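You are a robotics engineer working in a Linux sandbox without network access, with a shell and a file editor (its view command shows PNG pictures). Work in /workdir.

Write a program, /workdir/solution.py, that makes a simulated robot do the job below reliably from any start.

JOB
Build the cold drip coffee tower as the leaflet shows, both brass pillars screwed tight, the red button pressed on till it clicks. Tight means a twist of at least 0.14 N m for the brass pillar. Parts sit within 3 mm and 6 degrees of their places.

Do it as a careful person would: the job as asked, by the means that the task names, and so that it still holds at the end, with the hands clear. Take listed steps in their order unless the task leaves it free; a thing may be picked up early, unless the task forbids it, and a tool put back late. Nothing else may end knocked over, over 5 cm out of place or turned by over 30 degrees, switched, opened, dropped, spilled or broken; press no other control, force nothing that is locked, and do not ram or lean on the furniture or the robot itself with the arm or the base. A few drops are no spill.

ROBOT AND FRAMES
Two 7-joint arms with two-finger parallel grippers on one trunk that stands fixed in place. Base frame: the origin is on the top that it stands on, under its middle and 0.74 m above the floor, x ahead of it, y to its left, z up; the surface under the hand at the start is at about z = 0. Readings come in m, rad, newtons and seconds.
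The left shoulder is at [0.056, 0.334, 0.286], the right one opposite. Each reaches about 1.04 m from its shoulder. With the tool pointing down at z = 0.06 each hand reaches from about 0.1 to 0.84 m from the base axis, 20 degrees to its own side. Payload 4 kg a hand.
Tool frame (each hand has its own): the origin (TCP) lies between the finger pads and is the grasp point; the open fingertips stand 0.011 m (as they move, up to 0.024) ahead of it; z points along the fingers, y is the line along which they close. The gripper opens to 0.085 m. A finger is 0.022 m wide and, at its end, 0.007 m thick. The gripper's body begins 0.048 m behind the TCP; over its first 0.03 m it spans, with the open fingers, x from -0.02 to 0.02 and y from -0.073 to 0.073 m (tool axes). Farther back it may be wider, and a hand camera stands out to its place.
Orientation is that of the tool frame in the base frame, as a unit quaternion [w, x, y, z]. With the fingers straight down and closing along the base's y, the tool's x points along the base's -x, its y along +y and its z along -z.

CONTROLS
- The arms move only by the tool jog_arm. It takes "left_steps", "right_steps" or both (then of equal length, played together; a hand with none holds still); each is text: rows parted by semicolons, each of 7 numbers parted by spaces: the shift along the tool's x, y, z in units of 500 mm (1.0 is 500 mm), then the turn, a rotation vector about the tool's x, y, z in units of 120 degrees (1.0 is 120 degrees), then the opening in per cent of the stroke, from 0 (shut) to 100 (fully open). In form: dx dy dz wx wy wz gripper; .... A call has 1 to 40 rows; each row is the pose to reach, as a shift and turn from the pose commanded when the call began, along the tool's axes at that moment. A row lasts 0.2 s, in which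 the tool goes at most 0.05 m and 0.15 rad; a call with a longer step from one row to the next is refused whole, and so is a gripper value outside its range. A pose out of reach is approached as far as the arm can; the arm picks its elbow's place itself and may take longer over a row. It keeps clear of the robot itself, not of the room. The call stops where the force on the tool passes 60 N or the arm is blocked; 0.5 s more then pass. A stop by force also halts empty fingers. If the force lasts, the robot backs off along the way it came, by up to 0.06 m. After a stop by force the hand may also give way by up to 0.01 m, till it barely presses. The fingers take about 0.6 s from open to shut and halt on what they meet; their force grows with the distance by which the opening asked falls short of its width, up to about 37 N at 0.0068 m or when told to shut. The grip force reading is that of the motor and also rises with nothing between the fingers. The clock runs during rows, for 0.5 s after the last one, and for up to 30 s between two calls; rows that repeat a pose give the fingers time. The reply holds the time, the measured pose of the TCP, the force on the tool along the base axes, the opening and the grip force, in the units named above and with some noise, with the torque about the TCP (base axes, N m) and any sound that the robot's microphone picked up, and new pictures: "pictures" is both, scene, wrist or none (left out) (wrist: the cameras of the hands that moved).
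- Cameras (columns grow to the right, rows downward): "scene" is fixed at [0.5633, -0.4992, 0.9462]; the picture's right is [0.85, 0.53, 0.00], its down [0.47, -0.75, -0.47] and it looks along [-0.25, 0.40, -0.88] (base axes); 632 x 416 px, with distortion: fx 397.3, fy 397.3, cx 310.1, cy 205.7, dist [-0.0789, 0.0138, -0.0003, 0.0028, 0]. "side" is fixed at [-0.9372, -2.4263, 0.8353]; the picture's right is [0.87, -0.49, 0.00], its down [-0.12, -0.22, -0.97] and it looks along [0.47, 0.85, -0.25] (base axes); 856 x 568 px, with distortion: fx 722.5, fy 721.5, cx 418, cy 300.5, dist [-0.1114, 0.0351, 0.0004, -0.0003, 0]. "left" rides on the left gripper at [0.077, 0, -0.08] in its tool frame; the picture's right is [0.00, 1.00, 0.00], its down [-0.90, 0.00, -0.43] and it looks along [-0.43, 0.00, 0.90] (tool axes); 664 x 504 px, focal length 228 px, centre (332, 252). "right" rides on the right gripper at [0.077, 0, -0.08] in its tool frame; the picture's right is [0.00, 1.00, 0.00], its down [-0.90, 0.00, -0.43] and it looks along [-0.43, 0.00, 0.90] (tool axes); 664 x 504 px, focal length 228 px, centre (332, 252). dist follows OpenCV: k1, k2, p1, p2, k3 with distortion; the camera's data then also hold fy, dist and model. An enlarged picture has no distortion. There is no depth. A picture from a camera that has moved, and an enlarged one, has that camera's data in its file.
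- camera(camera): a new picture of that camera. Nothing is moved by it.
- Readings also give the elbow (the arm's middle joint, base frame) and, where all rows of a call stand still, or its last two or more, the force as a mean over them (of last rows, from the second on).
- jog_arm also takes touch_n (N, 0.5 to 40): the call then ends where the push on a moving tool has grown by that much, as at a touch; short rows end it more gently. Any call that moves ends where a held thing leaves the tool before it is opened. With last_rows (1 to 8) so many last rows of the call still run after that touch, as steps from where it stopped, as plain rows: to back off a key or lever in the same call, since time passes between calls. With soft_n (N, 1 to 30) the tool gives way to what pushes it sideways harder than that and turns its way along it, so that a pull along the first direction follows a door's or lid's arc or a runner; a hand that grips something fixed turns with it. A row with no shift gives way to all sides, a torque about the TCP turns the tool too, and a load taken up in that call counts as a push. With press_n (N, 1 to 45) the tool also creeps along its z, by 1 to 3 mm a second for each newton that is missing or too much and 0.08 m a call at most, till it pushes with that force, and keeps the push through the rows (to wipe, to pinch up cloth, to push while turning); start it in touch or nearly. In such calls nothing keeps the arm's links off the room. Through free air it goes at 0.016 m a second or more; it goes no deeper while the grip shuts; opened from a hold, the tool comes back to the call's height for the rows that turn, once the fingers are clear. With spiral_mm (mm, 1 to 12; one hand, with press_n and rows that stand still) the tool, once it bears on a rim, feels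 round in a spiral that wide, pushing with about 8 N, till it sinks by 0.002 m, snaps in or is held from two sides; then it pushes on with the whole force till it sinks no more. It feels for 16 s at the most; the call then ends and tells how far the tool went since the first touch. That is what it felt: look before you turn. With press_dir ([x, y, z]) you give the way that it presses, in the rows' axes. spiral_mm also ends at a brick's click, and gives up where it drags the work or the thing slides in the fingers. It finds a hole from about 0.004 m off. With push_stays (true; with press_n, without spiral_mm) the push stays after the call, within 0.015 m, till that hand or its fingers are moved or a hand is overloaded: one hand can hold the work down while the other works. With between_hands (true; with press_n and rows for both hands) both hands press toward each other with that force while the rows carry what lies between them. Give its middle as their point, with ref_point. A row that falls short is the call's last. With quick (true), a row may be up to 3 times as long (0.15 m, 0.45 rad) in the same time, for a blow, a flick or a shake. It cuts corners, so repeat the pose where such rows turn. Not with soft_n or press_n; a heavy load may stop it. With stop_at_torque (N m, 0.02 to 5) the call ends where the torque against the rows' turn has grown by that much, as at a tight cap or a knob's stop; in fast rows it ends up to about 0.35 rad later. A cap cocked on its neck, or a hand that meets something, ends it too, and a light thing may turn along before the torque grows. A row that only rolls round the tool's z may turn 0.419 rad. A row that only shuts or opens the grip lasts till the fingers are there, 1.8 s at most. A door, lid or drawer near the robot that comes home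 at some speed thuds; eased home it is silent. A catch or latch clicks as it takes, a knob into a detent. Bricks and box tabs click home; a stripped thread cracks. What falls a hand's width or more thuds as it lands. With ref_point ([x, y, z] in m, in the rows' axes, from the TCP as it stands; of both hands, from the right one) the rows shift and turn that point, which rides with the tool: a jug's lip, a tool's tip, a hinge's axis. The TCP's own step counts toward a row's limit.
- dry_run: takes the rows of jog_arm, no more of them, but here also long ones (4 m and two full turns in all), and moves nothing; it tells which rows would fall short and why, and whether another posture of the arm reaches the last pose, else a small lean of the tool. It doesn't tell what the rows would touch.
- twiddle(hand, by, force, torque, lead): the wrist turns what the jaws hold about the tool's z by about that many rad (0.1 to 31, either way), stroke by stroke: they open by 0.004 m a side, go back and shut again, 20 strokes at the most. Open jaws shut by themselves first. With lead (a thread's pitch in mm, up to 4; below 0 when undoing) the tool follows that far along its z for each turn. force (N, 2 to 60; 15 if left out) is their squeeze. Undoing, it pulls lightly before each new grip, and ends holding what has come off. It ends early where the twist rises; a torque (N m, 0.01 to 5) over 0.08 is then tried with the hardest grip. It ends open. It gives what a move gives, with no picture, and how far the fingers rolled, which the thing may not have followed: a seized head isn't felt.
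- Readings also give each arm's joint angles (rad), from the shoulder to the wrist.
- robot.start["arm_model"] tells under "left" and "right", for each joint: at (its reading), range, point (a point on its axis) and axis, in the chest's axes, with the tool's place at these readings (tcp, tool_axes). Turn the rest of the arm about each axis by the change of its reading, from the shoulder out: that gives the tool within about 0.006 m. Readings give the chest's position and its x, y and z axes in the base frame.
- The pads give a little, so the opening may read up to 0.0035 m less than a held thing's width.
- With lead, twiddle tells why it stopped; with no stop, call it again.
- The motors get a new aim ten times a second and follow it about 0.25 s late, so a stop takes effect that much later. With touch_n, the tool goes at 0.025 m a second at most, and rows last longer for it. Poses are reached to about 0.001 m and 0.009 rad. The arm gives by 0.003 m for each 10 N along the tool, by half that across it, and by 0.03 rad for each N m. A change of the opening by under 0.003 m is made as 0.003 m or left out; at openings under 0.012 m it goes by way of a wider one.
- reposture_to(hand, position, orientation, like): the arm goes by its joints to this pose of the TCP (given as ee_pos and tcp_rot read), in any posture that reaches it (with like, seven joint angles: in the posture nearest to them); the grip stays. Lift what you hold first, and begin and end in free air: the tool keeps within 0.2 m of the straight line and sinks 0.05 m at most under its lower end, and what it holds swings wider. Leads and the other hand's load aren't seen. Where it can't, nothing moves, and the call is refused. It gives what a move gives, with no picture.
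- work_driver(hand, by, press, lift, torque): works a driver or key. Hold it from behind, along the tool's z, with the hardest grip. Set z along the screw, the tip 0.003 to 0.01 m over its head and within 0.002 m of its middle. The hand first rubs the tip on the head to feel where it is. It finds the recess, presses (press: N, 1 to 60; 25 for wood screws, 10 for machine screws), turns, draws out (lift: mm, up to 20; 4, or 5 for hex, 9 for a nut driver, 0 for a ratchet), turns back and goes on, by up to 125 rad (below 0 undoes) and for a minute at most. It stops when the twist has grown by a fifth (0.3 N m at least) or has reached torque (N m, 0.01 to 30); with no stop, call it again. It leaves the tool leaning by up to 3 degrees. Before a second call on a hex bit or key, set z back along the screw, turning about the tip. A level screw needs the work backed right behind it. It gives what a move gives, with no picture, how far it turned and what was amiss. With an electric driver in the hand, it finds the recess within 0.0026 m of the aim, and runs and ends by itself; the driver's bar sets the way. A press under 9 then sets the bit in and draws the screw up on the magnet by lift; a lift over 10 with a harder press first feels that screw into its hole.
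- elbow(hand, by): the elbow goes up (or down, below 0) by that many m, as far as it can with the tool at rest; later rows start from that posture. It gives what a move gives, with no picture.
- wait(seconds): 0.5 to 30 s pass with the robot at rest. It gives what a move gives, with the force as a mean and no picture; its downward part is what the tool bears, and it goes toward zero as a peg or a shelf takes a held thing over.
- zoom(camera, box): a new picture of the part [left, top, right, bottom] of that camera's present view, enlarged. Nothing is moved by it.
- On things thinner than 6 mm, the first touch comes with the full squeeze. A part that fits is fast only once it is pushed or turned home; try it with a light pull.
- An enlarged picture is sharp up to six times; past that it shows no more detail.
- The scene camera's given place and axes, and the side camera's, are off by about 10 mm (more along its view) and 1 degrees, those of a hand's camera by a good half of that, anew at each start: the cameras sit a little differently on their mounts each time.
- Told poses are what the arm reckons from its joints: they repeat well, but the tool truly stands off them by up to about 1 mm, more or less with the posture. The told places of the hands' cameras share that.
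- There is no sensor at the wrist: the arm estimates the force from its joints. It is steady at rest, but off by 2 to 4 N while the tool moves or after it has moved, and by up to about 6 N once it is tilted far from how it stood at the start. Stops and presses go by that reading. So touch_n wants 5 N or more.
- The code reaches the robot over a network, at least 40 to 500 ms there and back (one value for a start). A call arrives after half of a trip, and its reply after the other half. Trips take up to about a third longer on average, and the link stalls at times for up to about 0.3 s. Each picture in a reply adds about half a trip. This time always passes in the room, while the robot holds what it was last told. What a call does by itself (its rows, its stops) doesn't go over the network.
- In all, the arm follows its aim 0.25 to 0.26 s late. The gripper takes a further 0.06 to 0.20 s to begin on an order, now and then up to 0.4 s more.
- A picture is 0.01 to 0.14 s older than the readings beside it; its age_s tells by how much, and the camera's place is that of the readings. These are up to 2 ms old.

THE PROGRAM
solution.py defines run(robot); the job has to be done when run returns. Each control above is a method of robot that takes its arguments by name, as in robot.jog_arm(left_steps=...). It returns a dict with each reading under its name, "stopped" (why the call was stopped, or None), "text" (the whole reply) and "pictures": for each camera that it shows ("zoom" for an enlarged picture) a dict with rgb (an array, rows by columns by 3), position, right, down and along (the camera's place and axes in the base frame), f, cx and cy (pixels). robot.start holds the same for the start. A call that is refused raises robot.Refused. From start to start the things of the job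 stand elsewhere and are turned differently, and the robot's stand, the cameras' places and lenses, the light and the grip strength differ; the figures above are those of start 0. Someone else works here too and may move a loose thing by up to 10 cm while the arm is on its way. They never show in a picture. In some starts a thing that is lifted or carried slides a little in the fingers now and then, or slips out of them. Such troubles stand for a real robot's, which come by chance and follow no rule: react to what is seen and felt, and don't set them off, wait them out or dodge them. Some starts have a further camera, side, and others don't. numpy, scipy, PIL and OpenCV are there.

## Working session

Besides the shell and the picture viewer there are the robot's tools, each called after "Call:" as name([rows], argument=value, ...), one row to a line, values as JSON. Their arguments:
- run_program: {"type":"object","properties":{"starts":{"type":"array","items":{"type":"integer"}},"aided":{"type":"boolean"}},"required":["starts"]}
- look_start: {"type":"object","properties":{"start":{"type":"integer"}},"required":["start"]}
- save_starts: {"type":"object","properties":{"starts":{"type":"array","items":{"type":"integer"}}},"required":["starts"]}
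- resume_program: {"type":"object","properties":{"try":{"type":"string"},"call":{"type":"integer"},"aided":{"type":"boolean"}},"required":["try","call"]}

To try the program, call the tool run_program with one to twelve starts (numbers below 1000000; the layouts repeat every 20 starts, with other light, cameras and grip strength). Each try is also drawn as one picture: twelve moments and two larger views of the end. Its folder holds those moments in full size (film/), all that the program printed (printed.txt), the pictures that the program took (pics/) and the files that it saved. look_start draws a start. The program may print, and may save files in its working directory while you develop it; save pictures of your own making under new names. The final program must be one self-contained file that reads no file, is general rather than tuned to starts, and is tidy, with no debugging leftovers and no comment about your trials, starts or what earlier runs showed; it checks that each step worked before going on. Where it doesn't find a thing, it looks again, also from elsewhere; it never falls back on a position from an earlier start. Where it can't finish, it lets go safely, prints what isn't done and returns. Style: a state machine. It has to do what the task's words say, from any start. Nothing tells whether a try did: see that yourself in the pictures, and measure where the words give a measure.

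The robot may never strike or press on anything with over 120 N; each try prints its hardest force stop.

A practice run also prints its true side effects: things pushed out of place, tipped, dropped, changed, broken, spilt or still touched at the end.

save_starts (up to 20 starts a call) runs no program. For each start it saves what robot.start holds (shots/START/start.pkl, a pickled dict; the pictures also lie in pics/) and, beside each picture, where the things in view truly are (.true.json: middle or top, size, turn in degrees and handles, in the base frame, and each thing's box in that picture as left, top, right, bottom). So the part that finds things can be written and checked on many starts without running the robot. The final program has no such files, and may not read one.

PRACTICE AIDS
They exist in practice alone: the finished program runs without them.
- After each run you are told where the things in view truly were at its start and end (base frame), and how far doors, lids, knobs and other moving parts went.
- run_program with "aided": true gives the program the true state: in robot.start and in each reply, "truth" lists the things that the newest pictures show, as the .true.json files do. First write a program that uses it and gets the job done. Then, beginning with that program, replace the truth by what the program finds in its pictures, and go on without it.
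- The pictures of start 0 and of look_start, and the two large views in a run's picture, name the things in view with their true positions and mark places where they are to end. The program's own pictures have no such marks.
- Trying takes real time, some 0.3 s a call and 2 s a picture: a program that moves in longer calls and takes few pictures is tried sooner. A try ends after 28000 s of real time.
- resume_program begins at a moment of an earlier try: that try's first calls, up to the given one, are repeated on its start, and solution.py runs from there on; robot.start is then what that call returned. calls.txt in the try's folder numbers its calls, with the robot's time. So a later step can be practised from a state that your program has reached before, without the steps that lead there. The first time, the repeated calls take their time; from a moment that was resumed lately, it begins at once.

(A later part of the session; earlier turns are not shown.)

```bash
cd /workdir; cat src/d_vision.py src/f_search.py; cat dev/tail_log.py dev/mock.py dev/resume.py dev/lg.sh dev/sub.py
```

```text
# -------------------------------------------------------------------- vision

FAR = 9.0
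HAND_CAMERA = Pose((0.077, 0, -0.08), Rotation.from_matrix(
    np.array([[0, 1, 0], [-0.9026, 0, -0.4305], [-0.4305, 0, 0.9026]]).T).as_matrix())

# Edges of one half of the open gripper, in mm along the tool's axes: start, end, dark side, samples.
GRIPPER_EDGES = (
    ((-10.63, 42.65, 1.7), (-10.63, 42.65, -24.4), (0, 1, 0), 14),
    ((-10.63, 42.85, -26.38), (-10.63, 44.45, -26.38), (0, 0, 1), 2),
    ((11.43, 43.97, 4.7), (11.43, 43.97, -24.8), (0, -1, 0), 12),
    ((11.43, 49.13, -5.3), (11.43, 49.13, -24.8), (0, 1, 0), 10),
    ((10.29, 43.65, 8.7), (10.29, 44.65, 8.7), (0, 0, -1), 3),
    ((10.65, 8.86, -48.54), (10.65, 14.33, -48.54), (0, 0, -1), 6),
    ((10.65, 6.68, -48.86), (10.65, 1.18, -50.34), (0, 0, -1), 5),
    ((10.65, 15.33, -48.94), (10.65, 15.33, -50.54), (0, -1, 0), 3),
)


def sample(image, uv, interpolation=cv2.INTER_LINEAR):
    """The image's values at the pixel places uv (rows by columns by 2)."""
    return cv2.remap(image, (uv - 0.5).astype(np.float32), None, interpolation, borderMode=cv2.BORDER_REPLICATE)


class View:
    """A picture of a hand's camera, with the camera's true place and the hand that is in its way."""

    def __init__(self, picture, mount=None, opening=FULL_OPENING, gain=1.0, robot_blocks=()):
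        axes = np.array([picture["right"], picture["down"], picture["along"]], float).T
        self.told = Pose(picture["position"], Rotation.from_matrix(axes).as_matrix())
        self.tool = self.told * HAND_CAMERA.inverse()
        self.camera = self.told * (mount or Pose())
        self.f = float(picture["f"])
        self.centre = np.array([picture["cx"], picture["cy"]], float)
        self.rgb = np.asarray(picture["rgb"]).astype(np.float32) * np.float32(gain)
        self.size = np.array(self.rgb.shape[1::-1])
        self.free = self.depth_before([*map(self.tool.apply, gripper_blocks(opening)), *robot_blocks])
        red, green, blue = cv2.split(np.log(self.rgb + 25))
        tones = cv2.merge([(red + green + blue) / 3, 0.9 * (red - green), 0.6 * (green - blue)])
        self.tones = cv2.GaussianBlur(tones, (0, 0), 0.8)
        slope = norm(self.tones[::4, 2::4] - self.tones[::4, :-2:4]) / 2
        self.grain = float(np.percentile(slope, 40)) + 0.001
        self._tensors = {}

    def project(self, points):
        local = self.camera.local(points)
        return self.centre + self.f * local[..., :2] / np.maximum(local[..., 2:], 1e-3)

    def ray(self, uv):
        flat = (np.asarray(uv, float) - self.centre) / self.f
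        return np.concatenate([flat, np.ones(flat.shape[:-1] + (1,))], axis=-1) @ self.camera.R.T

    def pixel_size(self, point):
        return max(self.camera.local(point)[2], 0.03) / self.f

    def shows(self, uv, border=3):
        return np.all((uv > border) & (uv < self.size - border), axis=-1)

    def hides(self, points):
        """Which of the points lie behind the robot."""
        uv = np.clip(self.project(points), 0, self.size - 1).astype(int)
        return self.camera.local(points)[..., 2] > self.free[uv[..., 1], uv[..., 0]]

    def depth_before(self, blocks):
        """For each pixel, how far the camera sees before one of the convex blocks is in the way."""
        depth = np.full(self.rgb.shape[:2], FAR, np.float32)
        nearest = [float(self.camera.local(corners)[:, 2].min()) for corners in blocks]
        for i in np.argsort(nearest)[::-1]:
            corners = blocks[i][self.camera.local(blocks[i])[:, 2] > 0.01]
            if len(corners) > 2:
                hull = cv2.convexHull(np.clip(self.project(corners), -20000, 20000).astype(np.int32))
                cv2.fillConvexPoly(depth, hull, nearest[i])
        return depth

    def masked(self, thing):
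        """The same view, with all left out that lies behind the thing."""
        view = copy.copy(self)
        view.free = np.minimum(self.free, self.depth_before([thing.pose.apply(thing.shape.points)]))
        return view

    def shifted(self, shift):
        view = copy.copy(self)
        view.camera = self.camera.moved(shift)
        return view

    def edge_tensor(self, blur):
        """Per pixel the strength (0 to 1) and doubled direction of the edge there."""
        blur = round(max(blur, 0.5) * 2) / 2
        if blur not in self._tensors:
            self._tensors[blur] = edge_tensor(cv2.GaussianBlur(self.tones, (0, 0), blur),
                                              (2.5 * self.grain / blur + 0.012) / np.hypot(blur, 1))
        return self._tensors[blur]


def edge_tensor(tones, floor):
    gx = cv2.Sobel(tones, cv2.CV_32F, 1, 0, scale=1 / 8)
    gy = cv2.Sobel(tones, cv2.CV_32F, 0, 1, scale=1 / 8)
    total = np.ones((1, 3), np.float32)
    xx, yy, xy = (cv2.transform(a * b, total) for a, b in ((gx, gx), (gy, gy), (gx, gy)))
    power = xx + yy + 1e-12
    strength = np.sqrt(power)
    gain = strength / (strength + np.float32(floor)) / power
    return cv2.merge([(xx - yy) * gain, 2 * xy * gain])


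def likeness(tones, colour):
    """How near (0 to 1) the tones come to a colour."""
    shade, sheen, stray = np.float32(colour)
    offset, run = (tones - shade) / stray, (sheen - shade) / stray
    offset -= np.clip(offset @ run / (run @ run), 0, 1)[..., None] * run
    return np.exp(-0.5 * np.sum(offset ** 2, axis=-1))


def edge_response(tensor, uv, normals):
    """How plainly (-1 to 1) edges with these normals show at the places uv."""
    x, y = normals.T
    return np.sum(sample(tensor, uv) * np.stack([x * x - y * y, 2 * x * y], axis=1), axis=-1)


def image_normals(view, points, tangents):
    uv = view.project(points)
    along = unit(view.project(points + 1e-4 * tangents) - uv)
    return uv, np.stack([-along[:, 1], along[:, 0]], axis=1)


def find_edges(view, uv, normals, reach, brightening=False):
    """For each place, how far along its normal the likeliest edge lies (pixels), and how plain it is."""
    step = 0.5 if reach < 8 else 1.0
    offsets = np.arange(-np.ceil(reach) - 3, np.ceil(reach) + 3.01, step)
    across = normals[:, None, ::-1] * [-1, 1]
    line = uv[:, None] + offsets[:, None] * normals[:, None]
    profile = sum(sample(view.tones, line + k * across, cv2.INTER_CUBIC) for k in (-1.5, 0, 1.5)) / 3
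    span = int(round(1 / step))
    slope = (profile[:, 2 * span:] - profile[:, :-2 * span]) / 2
    slope = np.maximum(slope[:, :, 0], 0) if brightening else norm(slope)
    offsets = offsets[span:-span][1:-1]
    before, here, after = slope[:, :-2], slope[:, 1:-1], slope[:, 2:]
    plain = here ** 2 / (here ** 2 + (2.5 * view.grain) ** 2)
    merit = ((here >= before) & (here > after)) * plain * here ** 0.35 * np.exp(-(offsets / reach) ** 2)
    best = np.argmax(merit, axis=1)[:, None]
    a, b, c, plain, merit = (np.take_along_axis(v, best, 1)[:, 0] for v in (before, here, after, plain, merit))
    found = offsets[best[:, 0]] + step * np.clip(0.5 * (a - c) / np.minimum(a - 2 * b + c, -1e-9), -1, 1)
    return found, plain * (merit > 0) * (np.abs(found) < 1.5 * reach)


def edge_jacobian(view, points, normals, pivot):
    """How the points move along their image normals with a shift, and a turn about the pivot."""
    local = view.camera.local(points)
    inward = -np.sum(normals * local[:, :2], axis=1) / local[:, 2]
    pull = (np.column_stack([normals, inward]) * view.f / local[:, 2:]) @ view.camera.R.T
    return np.hstack([pull, np.cross(points - pivot, pull)])


def calibrate(views):
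    """The camera's offset from its told place, from pictures that show the hand's own open fingers."""
    rows = [(np.array(a) + t * np.subtract(b, a), np.subtract(b, a), dark)
            for a, b, dark, count in GRIPPER_EDGES for t in np.linspace(0, 1, count)]
    half = np.array(rows, float) * MM
    points, tangents, dark = np.concatenate([half, half * [1, -1, 1]]).transpose(1, 0, 2)

    def outline(view, mount):
        view.camera = view.told * mount
        placed = view.tool.apply(points)
        uv, normals = image_normals(view, placed, unit(tangents) @ view.tool.R.T)
        darker = view.project(view.tool.apply(points + 0.1 * dark)) - uv
        return placed, uv, -normals * np.sign(np.sum(darker * normals, axis=1))[:, None]

    steps = np.arange(-18, 18.1, 1.2) * MM
    shifts = np.stack(np.meshgrid(steps, steps, steps), axis=-1).reshape(-1, 3)
    score = 0
    for view in views:
        placed, _, normals = outline(view, Pose())
        light = cv2.GaussianBlur(view.tones[:, :, 0].copy(), (0, 0), 0.011 * view.f)
        slope = cv2.merge([cv2.Sobel(light, cv2.CV_32F, 1, 0), cv2.Sobel(light, cv2.CV_32F, 0, 1)])
        uv = view.project(placed - (shifts @ view.told.R.T)[:, None])
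        score += view.f * np.sum(np.sum(sample(slope, uv) * normals, axis=2) * view.shows(uv, 0), axis=1)
    mount = Pose(shifts[np.argmax(score)])
    for reach in (5, 4, 3, 2, 1.5, 1.2, 1, 1, 1):
        stiffness = np.diag([0, 0, 0] + [(reach / np.radians(1.5)) ** 2] * 3)
        A, b, fitting = stiffness + np.eye(6), stiffness @ np.append(np.zeros(3), -turn_vector(mount.R)), []
        for view in views:
            placed, uv, normals = outline(view, mount)
            pixels = reach * view.f / 228
            found, plain = find_edges(view, uv, normals, pixels, brightening=True)
            weight = plain * view.shows(uv) / (1 + (found / (0.3 * pixels)) ** 2) / 0.3 ** 2
            J = -edge_jacobian(view, placed, normals, view.camera.p) @ np.kron(np.eye(2), view.told.R)
            A, b = A + J.T @ (J * weight[:, None]), b + J.T @ (weight * found)
            fitting.append(np.mean((np.abs(found) < 0.004 * view.f) & (plain > 0.3)))
        change = np.linalg.solve(A, b)
        mount = Pose(mount.p + change[:3], turn(change[3:]) @ mount.R)
    return mount, float(np.mean(fitting))


def white_balance(view):
    """The gains of red, green and blue that give the table's wood its known colour."""
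    table = ground_grid((0.05, -0.5), (0.62, 0.5), 0.01).reshape(-1, 3)
    table = table[view.shows(view.project(table)) & ~view.hides(table)]
    rgb = sample(view.rgb, view.project(table)[None])[0] + 1
    warmth = np.log(rgb[:, 0] / rgb[:, 2])
    return np.array([140, 105, 75]) / np.median(rgb[warmth > np.mean(np.percentile(warmth, [15, 90]))], axis=0)


# ------------------------------------------------------------ finding things

SUPPORTS = ("mat", "socket", "ring")
ROBOT_FEET = np.array([(0.06, 0.33), (0, 0), (0.06, -0.33)])


def nearest_views(views, thing, count):
    """The views that show the thing largest."""
    views = [view for view in views if view.camera.local(thing.middle)[2] > 0.03 and view.shows(
        view.project(thing.middle), -thing.shape.size / view.pixel_size(thing.middle))]
    return sorted(views, key=lambda view: norm(view.camera.p - thing.middle) / view.f
                  * (1 + view.hides(thing.middle) + ~view.shows(view.project(thing.middle))))[:count]


def merit(edges, colour, seen):
    return edges * np.sqrt(np.clip(colour / 0.6, 0, 1)) * np.minimum(seen / 0.55, 1)


def evidence(thing, views, others=(), focus=None):
    """How surely (0 to 1) the views show the thing where it is thought to be, by its edges and colour."""
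    edges, colours, seen = 0.0, [], [1e-6]
    for view in views:
        eye = thing.pose.local(view.camera.p)
        points, _, _, weights = thing.shape.edges(eye)
        whole = weights[norm(points - focus[0]) < focus[1]].sum() if focus else weights.sum()
        points, tangents, weights = seen_edges(view, thing, others, focus)
        if len(points) > 3:
            uv, normals = image_normals(view, thing.pose.apply(points), tangents @ thing.pose.R.T)
            tensor = view.edge_tensor(max(1, 0.3 * MM / view.pixel_size(thing.middle)))
            edges += edge_response(tensor, uv[None], normals)[0] @ weights / whole
            seen.append(weights.sum() / whole)
        skin = thing.pose.apply(thing.shape.skin(eye))
        skin = skin[in_sight(view, skin, others) > 0.5]
        if len(skin):
            colours.extend(likeness(sample(view.tones, view.project(skin)[None])[0], COLOURS[thing.kind]))
    return merit(edges / sum(seen), np.mean(colours or [0.3]), max(seen))


class Search:
    """Looks in some views for a thing of one kind, among the things that are known already."""

    def __init__(self, kind, views, others, level=None):
        self.kind, self.shape, self.views, self.others, self.level = kind, SHAPES[kind], views, others, level
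        self.step = float(np.clip(0.1 * self.shape.radius + 0.0015, 0.002, 0.012))
        blocks = [other.pose.apply(cloud) for other in others if other.kind not in SUPPORTS
                  for cloud in other.shape.clouds]
        self.maps = {}
        for view in views:
            unexplained = np.float32((view.free == FAR) & (view.depth_before(blocks) == FAR))
            unexplained = cv2.erode(unexplained, np.ones((5, 5)))
            unexplained[[0, -1]], unexplained[:, [0, -1]] = 0, 0
            self.maps[view] = cv2.merge([unexplained, unexplained * likeness(view.tones, COLOURS[kind])])

    def best(self, low, high, fallen=False):
        """The likeliest thing between two corners of the table, and its evidence."""
        found = [self.near(guess, fallen) for guess in self._guesses(low, high, fallen)]
        return max((each for each in found if self._vacant(each[0].middle)), key=lambda each: each[1], default=(None, 0))

    def _attitudes(self, fallen, tilted):
        """The ways in which the thing may be turned."""
        if not self.shape.round:
            spins = np.radians([-3, 0, 3] if self.kind in ("leaflet", "mat") else np.arange(0, 180, 7.5))
            return [turn(UP * spin) @ turn(-EY * np.pi / 3 * (self.kind == "leaflet")) for spin in spins]
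        tilts = [(0.0, 1)] + [(np.radians(16), 8)] * bool(tilted and self.shape.radius > 0.02)
        if fallen:
            tilts += [(tilt, 1 + int(np.sin(tilt) * 450 * self.shape.size + 8 * (tilt < 3)))
                      for tilt in self.shape.fallen_tilts()]
        return [turn(heading(angle) * tilt) for tilt, count in tilts for angle in 2 * np.pi * np.arange(count) / count]

    def _guesses(self, low, high, fallen):
        """The few places where a coarse scan makes the thing likeliest."""
        grid = ground_grid(low, high, self.step)
        colour = np.zeros(grid.shape[:2] + (2,), np.float32)
        for view in self.views:
            for height in (0.2, 0.6):
                colour += sample(self.maps[view], view.project(grid + UP * ((self.level or 0.006) + height * self.shape.height)))
        colour = cv2.blur(colour[:, :, 1] / (colour[:, :, 0] + 0.5), (3, 3))
        likely = (cv2.dilate(np.uint8(colour > 0.15), np.ones((7, 7))) > 0) & self._vacant(grid)
        scored = []
        for i, j in np.ndindex(*-(-np.array(likely.shape) // 16)):
            tile = np.s_[16 * i:16 * i + 16, 16 * j:16 * j + 16]
            if likely[tile].any():
                scored += [self._scan(axes, grid[tile][likely[tile]], self.step, 3)
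< truncated lines 288-316 >
...[np.full(len(shifts), 1e-6)], np.zeros((len(shifts), 2))
        for view in nearest_views(self.views, thing.at(thing.pose.moved(centre)), view_count):
            eye = thing.pose.local(view.camera.p - centre)
            points, tangents, _, weights = (some(rows, 90) for rows in self.shape.edges(eye))
            points, skin = thing.pose.apply(points), thing.pose.apply(some(self.shape.skin(eye), 20))
            normals = image_normals(view, points + centre, tangents @ axes.T)[1]
            uv = view.project(np.concatenate([points, skin]) + shifts[:, None])
            shown = sample(self.maps[view], uv)
            weights = shown[:, :len(points), 0] * weights / weights.sum()
            tensor = view.edge_tensor(max(1, 0.5 * step / view.pixel_size(centre)))
            edges += np.sum(edge_response(tensor, uv[:, :len(points)], normals) * weights, axis=1)
            seen.append(weights.sum(axis=1))
            colour += shown[:, len(points):].sum(axis=1)
        merits = merit(edges / sum(seen), colour[:, 1] / (colour[:, 0] + 1), np.max(seen, axis=0))
        return thing.at(thing.pose.moved(shifts[np.argmax(merits)])), merits.max()

    def _vacant(self, places):
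        """Whether the thing's middle can be at each of the places, for all the other things."""
        vacant = np.all(norm(places[..., None, :2] - ROBOT_FEET) > 0.055, axis=-1) | (self.kind in ("leaflet", "mat"))
        for other in self.others:
            if other.kind == self.kind or other.kind not in SUPPORTS and other.pose.tilt < 0.5:
                vacant &= other.shape.outside(other.pose.local(places)) > min(0.3 * self.shape.radius, 0.02)
        return vacant


def support_height(things, places, kind):
    """The height at which a thing of that kind rests at each of the places."""
    height = np.zeros(len(places))
    for mat in things:
        if mat.kind == "mat" != kind:
            on_it = np.all(np.abs(mat.pose.local(places))[:, :2] < mat.shape.bodies[0].half[:2], axis=1)
            height[on_it] = mat.shape.height + 0.008 * (kind in ("coaster", "deck"))
    return height


def table_bounds(views):
    """The corners of the wooden top."""
    grid = ground_grid((-0.06, -0.8), (0.9, 0.9), 0.01)
    wooden, seen = np.zeros((2,) + grid.shape[:2])
    for view in views:
        uv = view.project(grid)
        shown = view.shows(uv) & ~view.hides(grid)
        wooden, seen = wooden + shown * likeness(sample(view.tones, uv), WOOD), seen + shown
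    wooden = cv2.morphologyEx(np.uint8(wooden > 0.35 * seen + 0.01), cv2.MORPH_OPEN, np.ones((3, 3))) > 0
    x, y = grid[wooden.sum(axis=1) > 10, 0, 0], grid[0, wooden.sum(axis=0) > 10, 1]
    return np.array([x.min(), y.min()]), np.array([x.max(), y.max()])
# ======== dev only ========
import pickle, time, traceback
np.set_printoptions(precision=2,suppress=True,linewidth=200)
_LOG=open('log.txt','w',buffering=1)
def log(*a): print(*a,file=_LOG)
def _mm(p): return np.round(np.array(p)*1000,1)
def _t(t): return f'{t.kind}{_mm(t.pose.p)} lean{np.round(np.degrees(t.pose.axis[:2]),1)}'+('' if t.shape.round else f' yaw {np.degrees(t.pose.yaw):.1f}')
_KEYS=('time:','chest ','left_','right_','left joints','right joints')
class Rec:
    def __init__(s,r): s.r=r; s.start=r.start; s.Refused=r.Refused; s.calls=[]; s.n=globals().get('CALL0',0); s.g={}; s.t=0; s.save('start',{},r.start)
    def save(s,n,k,o): s.calls.append((s.n,n,k,{**o,'pictures':{c:{a:b for a,b in p.items() if a!='rgb'} for c,p in o.get('pictures',{}).items()}}))
    def __getattr__(s,n):
        def f(**k):
            s.n+=1
            try: o=getattr(s.r,n)(**k)
            except s.Refused as e: log(f'  #{s.n} {n} REFUSED {e}'); s.calls.append((s.n,n,k,str(e))); raise
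            s.save(n,k,o); s.t=o.get('time',s.t)
            side=k.get('hand') or ('left' if 'left_steps' in k else 'right')
            extra=' | '.join(l for l in o['text'].split('\n') if l and not l.startswith(_KEYS)) if n not in('zoom','camera') else ''
            extra=extra.replace('the force on the tool changed by as much as was asked; the commanded pose now lies on the row\'s line, as far along as the tool got','TOUCH')
            opts={a:b for a,b in k.items() if not a.endswith('_steps')}
            if n not in('zoom','camera'):
                gf=o[side+'_gripper_force']
                if s.g.get(side,0)>8 and gf<0.7*s.g[side] and any(a.load for a in _B[0].arms): extra+=f' GRIPDIP {s.g[side]}->{gf}'
                s.g[side]=gf
            if n not in('zoom','camera') and (extra or opts or o['stopped']):
                log(f'  #{s.n} t{s.t} {n} {opts} p{_mm(o[side+"_ee_pos"])} F{o[side+"_wrist_force"]} w{o[side+"_grip_width"]*1000:.1f} g{o[side+"_gripper_force"]} {extra}')
            return o
        return f
def _ov(v,things,others,focus=None):
    im=(255*np.clip(v.rgb/255,0,1)**.7).astype(np.uint8)[:,:,::-1].copy()
    for t in things:
        p,_,w=seen_edges(v,t,[o for o in others if o.shape is not t.shape or norm(o.pose.p-t.pose.p)>.012],focus)
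        for (a,b),ww in zip(v.project(t.pose.apply(p))-.5,w): cv2.circle(im,(int(a*16),int(b*16)),20,(0,255,0) if ww>.9 else (255,255,0) if ww>.4 else (255,0,255),-1,cv2.LINE_AA,4)
    return im
_FITS=[]; _PIC=[0]; _pic=Arm.picture
def _picture(s,*a,**k):
    p=_pic(s,*a,**k); _PIC[0]+=1; return p
Arm.picture=_picture; _look=Arm.look
def _lookf(s,*a,**k):
    v=_look(s,*a,**k); v.serial=_PIC[0]-1; v.gain=s.gain; return v
Arm.look=_lookf
def _keep(who,thing,out,views,leeway,others,focus):
    T=lambda t:(t.kind,t.pose.p,t.pose.R)
    _FITS.append(dict(n=_B[0].robot.n,who=who,thing=T(thing),out=T(out),leeway=leeway,others=[T(t) for t in others],focus=focus,views=[(v.serial,v.camera.p,v.camera.R,v.gain,cv2.imencode('.png',np.uint16(np.minimum(v.free,6)*1e4))[1].tobytes()) for v in views]))
_LF=[]; _fit=fit; _B=[]; _DEPTH=[0]
def fit(thing,views,leeway,others=(),focus=None):
    out=_fit(thing,views,leeway,others,focus); import sys; who=sys._getframe(1).f_code.co_name
    if who not in('near','is_gone'):
        b=_B[0]; d=out.pose.p-thing.pose.p; e=[round(float(evidence(out,[v],others,focus)),2) for v in views]
        if who!='measure_load' or not _LF: _keep(who,thing,out,views,leeway,others,focus)
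        if who=='measure_load': _LF.append((out,e,views,others)); return out
        log(f'  fit#{b.robot.n} {who} {_t(out)} d{_mm(d)} tool-d{_mm(d@b.arm.pose.R)} ev{e}')
        cv2.imwrite(f'f{b.robot.n:03d}_{who}_{thing.kind}{len(_DEPTH)}.jpg',np.hstack([_ov(v,[out],others,focus) for v in views]),[1,80]); _DEPTH.append(0)
    return out
def _wrap(cls,name,show):
    g=getattr(cls,name)
    def f(s,*a,**k):
        t0=time.time(); o=g(s,*a,**k); m=show(s,o,a)
        if m: log(m,f'[{time.time()-t0:.0f}s]')
        return o
    setattr(cls,name,f)
_wrap(Search,'best',lambda s,o,a:f'  search {s.kind} {o[1]:.2f} '+(_t(o[0]) if o[0] else ''))
_ml=Lookout.measure_load
def ml(s,arm,**k):
    h=arm.held; _LF.clear(); o=_ml(s,arm,**k); n=arm.held; d=n.pose.p-h.pose.p; N=_B[0].robot.n
    log(f'  load#{N} {_t(n)} tool-d{_mm(d@arm.pose.R)} '+' '.join(f'{(t.pose.p-h.pose.p)[2]*1000:.1f}:{e}' for t,e,_,_ in _LF)+(' SLID' if norm(d)>.003 else ''))
    cv2.imwrite(f'f{N:03d}_load_{n.kind}.jpg',np.hstack([_ov(v,[n],_LF[0][3]) for v in _LF[0][2]]),[1,80]); return o
Lookout.measure_load=ml
_gone=is_gone
def is_gone(t,v,o):
    r=_gone(t,v,o)
    if r: log('  GONE',_t(t))
    return r
_near=Search.near
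def near(s,*a,**k):
    import sys; o=_near(s,*a,**k)
    if sys._getframe(1).f_code.co_name not in('best','<listcomp>'): log(f'  near {o[1]:.2f} {_t(o[0])}')
    return o
Search.near=near
def _snap(b):
    T=lambda t:(t.kind,t.pose.p.tolist(),t.pose.R.tolist()); s=b.scene
    return dict(fixed=[T(t) for t in s.fixed],loose=[T(t) for t in s.loose],tower={k:T(t) for k,t in s.tower.items()},low=s.low.tolist(),high=s.high.tolist(),
                arms=[(a.mount.p.tolist(),a.mount.R.tolist(),np.array(a.gain).tolist(),a.asked,a.aim.p.tolist(),a.aim.R.tolist()) for a in b.arms],call=b.robot.n,arm_model={h:{k:np.array(v).tolist() for k,v in m.items()} for h,m in b.robot.start['arm_model'].items()})
_SNAPS={}
def _state(name):
    g=getattr(Builder,name)
    def f(b):
        if name=='choose' and b.scene.tower:
            _SNAPS[b.robot.n]=_snap(b); pickle.dump(_SNAPS,open('snaps.pkl','wb'))
            if len(b.scene.tower)-1>=globals().get('STOP_AFTER',99): return State.DONE
        if name=='survey' and 'SNAP' in globals():
            T=lambda k,p,R:Thing(k,Pose(p,R)); s=b.scene; s.fixed=[T(*t) for t in SNAP['fixed']]; s.loose=[T(*t) for t in SNAP['loose']]; s.tower={k:T(*t) for k,t in SNAP['tower'].items()}; s.low,s.high=np.array(SNAP['low']),np.array(SNAP['high'])
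            for a,m in zip(b.arms,SNAP['arms']): a.mount=Pose(m[0],m[1]); a.gain=np.array(m[2]); a.asked=m[3]; a.elbow_up=True; a.aim=Pose(m[4],m[5]) if len(m)==6 else a.aim
            return State.CHOOSE
        if name not in('choose',): log(f'{"== " if name=="approach" else ""}{name} {b.step.name if b.step else ""} {b.arm.side} #{b.robot.n} t{b.robot.t} real{time.time()-_T0:.0f}')
        try: o=g(b)
        except Exception as e: log('  !!',type(e).__name__,e); raise
        if name in('insert','screw','click') and b.arm.load: log('  RESULT',b.step.name,'off',_mm(b.arm.held.pose.p-b.seat.p))
        if name=='approach': log('  plan',b.arm.side,'yaw',round(np.degrees(Pose(R=b.arm.pose.R@POINTING_DOWN).yaw)),'open',round(b.plan.opening*1000),'q',b.arm.posture)
        if name=='pick': log('  grip',round(b.arm.opening*1000,1))
        if name=='carry': log('  yaw',round(np.degrees(Pose(R=b.arm.pose.R@POINTING_DOWN).yaw)),'q',b.arm.posture,'grip',round(b.arm.opening*1000,1))
        return o
    setattr(Builder,name,f)
for _s in State:
    if _s is not State.DONE: _state(_s.name.lower())
_T0=time.time()
def run(robot):
    r=Rec(robot)
    if 'SNAP' in globals() and 'arm_model' not in r.start: r.start={**r.start,'arm_model':SNAP['arm_model']}
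    b=Builder(r); _B.append(b)
    try: b.run()
    except Exception: log(traceback.format_exc()); print(traceback.format_exc()[-600:])
    finally: pickle.dump(r.calls,open('calls.pkl','wb')); pickle.dump(_FITS,open('fits.pkl','wb'))
"""kinematic mock: planning only"""
exec(open('/workdir/dev/common.py').read())
def _q(R): x,y,z,w=Rotation.from_matrix(R).as_quat(); return [w,x,y,z]
class Mock:
    class Refused(Exception): pass
    def __init__(s,start):
        s.start=start; chest=Pose(start['chest position'],np.transpose(start['chest axes']))
        s.ch={h:Chain(start['arm_model'][h],chest) for h in('left','right')}; s.q={h:np.array(start[h+'_joint angles']) for h in s.ch}; s.w={h:start[h+'_grip_width'] for h in s.ch}
        s.P={h:Pose(start[h+'_ee_pos'],Rotation.from_quat(np.roll(start[h+'_tcp_rot'],-1)).as_matrix()) for h in s.ch}; s.rows=0; s.b=None
    def reply(s,text='',stopped=None):
        o=dict(text=text,stopped=stopped)
        for h in s.ch: o.update({h+'_ee_pos':s.P[h].p,h+'_tcp_rot':_q(s.P[h].R),h+'_joint angles':s.q[h],h+'_grip_width':s.w[h],h+'_wrist_force':[0,0,0]})
        return o
    def jog_arm(s,**k):
        h='left' if 'left_steps' in k else 'right'; R=np.array([r.split() for r in k[h+'_steps'].split(';')],float); s.rows+=len(R)
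        assert len(R)<=40; d=np.diff(np.vstack([np.zeros(7),R]),axis=0); assert norm(d[:,:3]).max()*.5<=.0501,'long row'
        P=[s.P[h]*Pose(r[:3]*.5,turn(r[3:6]*np.radians(120))) for r in R]
        assert max(norm(turn_vector(a.R.T@b.R)) for a,b in zip([s.P[h]]+P,P))<=.1501,'long turn'
        Q=s.ch[h].follow(s.q[h],P)
        if Q is None or s.ch[h].margin(Q).min()<0: print('   MOCK: cannot follow',h,None if Q is None else Q[np.argmin(s.ch[h].margin(Q))]); return s.reply(stopped='mock')
        s.q[h],s.P[h]=Q[-1],P[-1]; w=R[-1,6]/100*FULL_OPENING; b=s.b
        s.w[h]=max(w,b.held_width(h))
        return s.reply('click')
    def twiddle(s,hand,**k): s.w[hand]=.028; return s.reply('twist torque',stopped='the twist at the wrist rose to the torque asked for')
    def elbow(s,hand,by):
        Q=s.ch[hand].postures(s.P[hand]); Q=Q[norm(Q-s.q[hand])<3]; z=s.ch[hand].forward(Q)[0][:,3,2]; s.q[hand]=Q[np.argmax(z-.001*norm(Q-s.q[hand]))]; return s.reply()
def load_scene(b,S):
    T=lambda k,p,R:Thing(k,Pose(p,R)); s=b.scene; s.fixed=[T(*t) for t in S['fixed']]; s.loose=[T(*t) for t in S['loose']]; s.tower={k:T(*t) for k,t in S['tower'].items()}; s.low,s.high=np.array(S['low']),np.array(S['high'])
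def mocked(run,n=None):
    S=list(pickle.load(open(f'/workdir/runs/{run}/snaps.pkl','rb')).values()); S=S[0] if n is None else [s for s in S if len(s['tower'])-1==n][0]
    C=[c[3] for c in pickle.load(open(f'/workdir/runs/{run}/calls.pkl','rb')) if c[0]<=S['call'] and isinstance(c[3],dict) and 'left_tcp_rot' in c[3]]
    m=Mock({**C[-1],'arm_model':S['arm_model']}); b=Builder(m); m.b=b; load_scene(b,S)
    for a in b.arms: a.elbow_up=True
    b.held_width=lambda h: b.plan.width if hasattr(b.plan,'width') and b.arm.side==h else GRIPS[b.step.kind].width*MM if b.step and b.arm.side==h and b.plan else 0
    return b
Arm.look=lambda *a,**k:None
Arm.lower=lambda s,height,step=.002,touch=7:bool(s.go(s.aim.lifted(height+(.004 if step==.002 else 0)-s.aim.p[2])))
fit=lambda t,*a,**k:t
evidence=lambda *a,**k:1
Lookout.recheck=lambda *a:False
Lookout.track_tower=lambda *a:False
Lookout.measure_load=lambda *a,**k:None
Lookout.measure_mate=lambda s,arm,m:s.scene.tower[m.step].pose.apply(m.focus[0])
Lookout.inspect=lambda s,arm,p:(p,1)
"""resume.py RUN NBUILT [STOP_AFTER] : builds a solution that resumes when NBUILT steps were done"""
import sys,pickle,subprocess,numpy as np
d=sys.argv[1]; S=pickle.load(open(f'/workdir/runs/{d}/snaps.pkl','rb')); n=int(sys.argv[2])
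s=[v for v in S.values() if len(v['tower'])-1==n][0]
if 'arm_model' not in s: s['arm_model']={h:{k:np.array(v).tolist() for k,v in m.items()} for h,m in pickle.load(open(f'/workdir/runs/{d}/calls.pkl','rb'))[0][3]['arm_model'].items()}
open('/tmp/snap.py','w').write(f'SNAP={s!r}\nCALL0={s["call"]}\n'+(f'STOP_AFTER={sys.argv[3]}\n' if len(sys.argv)>3 else ''))
subprocess.run(['python3','/workdir/dev/build.py','/tmp/snap.py','/workdir/dev/tail_log.py']); print('resume',d,'call',s['call'])
#!/bin/sh
# lg.sh RUN : compact log
grep -v '^  search' /workdir/runs/$1/log.txt | grep -v '^locate\|^release\|^pick\|^insert\|^align\|^verify\|^carry\|  grip \|touch_n.: 12}.*g[0-9.]* $\|touch_n.: 7.0}.*g[0-9.]* $' | sed 's/lean\[0\. 0\.\] //; s/stopped in row //; s/ (\(left\|right\) hand)//; s/  */ /g' | cut -c1-${2:-210}
def sub(f,*pairs):
    f=f if f[0]=='/' else '/workdir/'+f; s=open(f).read()
    for a,b in zip(pairs[::2],pairs[1::2]):
        assert s.count(a)==1,(f,s.count(a),a); s=s.replace(a,b)
    open(f,'w').write(s)
def between(f,a,b,new):
    f=f if f[0]=='/' else '/workdir/'+f; s=open(f).read(); i=s.index(a); j=s.index(b,i) if b else len(s); open(f,'w').write(s[:i]+new+s[j:])
```

```bash
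cd /workdir; sed -n 82,122p src/f_search.py; cat dev/common.py dev/build.py
```

```text
        for i, j in np.ndindex(*-(-np.array(likely.shape) // 16)):
            tile = np.s_[16 * i:16 * i + 16, 16 * j:16 * j + 16]
            if likely[tile].any():
                scored += [self._scan(axes, grid[tile][likely[tile]], self.step, 3)
                           for axes in self._attitudes(fallen, False)]
        guesses = []
        for thing, _ in sorted(scored, key=lambda each: -each[1]):
            if len(guesses) < 4 and all(norm(thing.middle - other.middle) > 4 * self.step for other in guesses):
                guesses.append(thing)
        return guesses

    def near(self, guess, fallen=False):
        """The guess after a finer scan and a fit, and its evidence."""
        near = ground_grid((-3 * self.step,) * 2, (3 * self.step,) * 2, self.step / 2).reshape(-1, 3)
        attitudes = self._attitudes(fallen, True) if self.shape.round else [
            turn(UP * spin) @ guess.pose.R for spin in np.radians([-4, -2, 0, 2, 4])]
        scored = [self._scan(axes, near + guess.middle * [1, 1, 0], self.step / 2, 4) for axes in attitudes]
        found = []
        for thing, score in sorted(scored, key=lambda each: -each[1] - 0.05 * (each[0].pose.tilt < 0.01))[:2]:
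            views, plain = nearest_views(self.views, thing, 4), thing.pose.tilt < 0.01 or not self.shape.round
            leeway = leeway_of([self.step / 2, self.step / 2, 0.001 if plain else 0.003], 0.1 * (not plain),
                               0.03 * (not self.shape.round))
            thing = fit(thing, views, leeway, self.others)
            found.append((thing, evidence(thing, views, self.others) - 0.03 * (not plain)))
        return max(found, key=lambda each: each[1])

    def _scan(self, axes, places, step, view_count):
        """The best of the places (of its middle, seen from above) for the thing turned that way, and its merit."""
        thing = Thing(self.kind, Pose(-axes @ self.shape.middle, axes))
        level = self.level or support_height(self.others, places, self.kind)[:, None]
        shifts = places + UP * (level - thing.bottom)
        centre = shifts.mean(axis=0)
        edges, seen, colour = 0.0, [np.full(len(shifts), 1e-6)], np.zeros((len(shifts), 2))
        for view in nearest_views(self.views, thing.at(thing.pose.moved(centre)), view_count):
            eye = thing.pose.local(view.camera.p - centre)
            points, tangents, _, weights = (some(rows, 90) for rows in self.shape.edges(eye))
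            points, skin = thing.pose.apply(points), thing.pose.apply(some(self.shape.skin(eye), 20))
            normals = image_normals(view, points + centre, tangents @ axes.T)[1]
            uv = view.project(np.concatenate([points, skin]) + shifts[:, None])
            shown = sample(self.maps[view], uv)
            weights = shown[:, :len(points), 0] * weights / weights.sum()
import sys,glob,json,pickle,os,time
for _f in sorted(glob.glob('/workdir/src/*.py')): exec(compile(open(_f).read(),_f,'exec'))
np.set_printoptions(precision=3,suppress=True,linewidth=170)
def pic(f):
    j=json.load(open(f[:-3]+'json')); j['rgb']=cv2.imread(f)[:,:,::-1]
    if isinstance(j['right'],dict): j['arms']=dict(right=j['right'],left=j['left']); j['right']=np.cross(j['down'],j['along'])
    return j
def mstr(m): return np.r_[m.p*1000,np.degrees(turn_vector(m.R))]
_M={}
def mount_of(d,side):
    if (d,side) not in _M: _M[d,side]=calibrate([View(pic(f'{d}/pics/000_{side}.png')),View(pic(f'{d}/cal_{side}.png'))])[0]
    return _M[d,side]
def truth(s):
    return list({(t['name'],tuple(t['centre'])):t for f in glob.glob(f'/workdir/shots/{s%20}/pics/*.true.json') for t in json.load(open(f))['things']}.values())
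def overlay(v,things,others=(),gam=.7,k=1):
    im=(255*np.clip(v.rgb/255,0,1)**gam).astype(np.uint8)[:,:,::-1].copy()
    if k!=1: im=cv2.resize(im,None,fx=k,fy=k,interpolation=cv2.INTER_CUBIC)
    for t in things:
        p,_,w=seen_edges(v,t,[o for o in others if o is not t])
        for (a,b),ww in zip(v.project(t.pose.apply(p))*k-.5,w):
            cv2.circle(im,(int(a*16),int(b*16)),14,(0,255,0) if ww>.9 else (255,255,0) if ww>.4 else (255,0,255),-1,cv2.LINE_AA,4)
    return im
def sheet(ims,cols,out='/workdir/dev/t.png'):
    ims=list(ims)
    while len(ims)%cols: ims.append(ims[0]*0)
    cv2.imwrite(out,np.vstack([np.hstack(ims[i:i+cols]) for i in range(0,len(ims),cols)]))
def pstr(p): return f'{p.p*1000} tilt {np.degrees(p.axis[:2])} yaw {np.degrees(p.yaw):.2f}'
KIND={'drip tower base':'base','cork coaster':'coaster','glass carafe':'carafe','carafe collar':'collar','walnut deck':'deck','pillar finial':'finial','amber coffee chamber':'chamber','stem filter':'filter','drip spreader':'spreader','drip valve seat':'seat','valve rod':'rod','blue water tank':'tank','tank lid':'lid','brass pillar':'pillar'}
def true_things(s):
    out=[]
    for t in truth(s):
        k=KIND.get(t['name'],'button'); th=Thing(k,upright(np.array(t['centre'])-SHAPES[k].middle,np.radians(t['yaw']))); th.tilt=t['tilt']; out.append(th)
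    return out
def survey006(st):
    d=f'runs/006_start{st}/pics'; V=[]
    for side,z in(('right','001'),('left','002')):
        m=calibrate([View(pic(f'{d}/000_{side}.png')),View(pic(f'{d}/{z}_zoom.png'))])[0]
        g=white_balance(View(pic(f'{d}/000_{side}.png'),m)); V+=[View(pic(f),m,gain=g,robot_blocks=COLS) for f in sorted(glob.glob(f'{d}/0*_{side}.png'))]
    return V
def topview(V,z=0.008,x=(-.05,.8),y=(-.65,.75),res=.001):
    g=np.stack(np.meshgrid(np.arange(x[1],x[0],-res),np.arange(y[1],y[0],-res),[z],indexing='ij'),-1)[:,:,0]; acc=0;n=0
    for v in V:
        uv=v.project(g); w=(v.shows(uv)&~v.hides(g)&(v.camera.local(g)[...,2]>.05))/norm(g-v.camera.p)**14
        acc=acc+sample(v.rgb,uv)*w[...,None]; n=n+w
    im=(255*(acc/(n[...,None]+1e-9)/255)**.7).astype(np.uint8)[:,:,::-1].copy()
    for a in np.arange(-.6,.8,.1):
        r,c=int((x[1]-a)/res),int((y[1]-a)/res); cv2.line(im,(0,r),(9999,r),(255,0,255),1); cv2.line(im,(c,0),(c,9999),(255,0,255),1); cv2.putText(im,f'{a:.1f}',(c,10),0,.4,(0,0,255)); cv2.putText(im,f'{a:.1f}',(0,r),0,.4,(0,0,255))
    return im

COLS=[np.concatenate([swept((r,z),np.arange(12)*np.pi/6) for z in (z0,z0+.05)])+[x,y,0] for x,y,r,h in((.056,.334,.05,.35),(.056,-.334,.05,.35),(0,0,.06,.1)) for z0 in np.arange(0,h,.05)]
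"""build.py [tail.py]: concatenates src (+ a dev tail) into solution.py"""
import sys,glob
s=''.join(open(f).read() for f in sorted(glob.glob('/workdir/src/*.py')))
for t in sys.argv[1:]: s+='\n\n'+open(t).read()
open('/workdir/solution.py','w').write(s)
compile(s,'solution.py','exec'); print(len(s.splitlines()),'lines')
```

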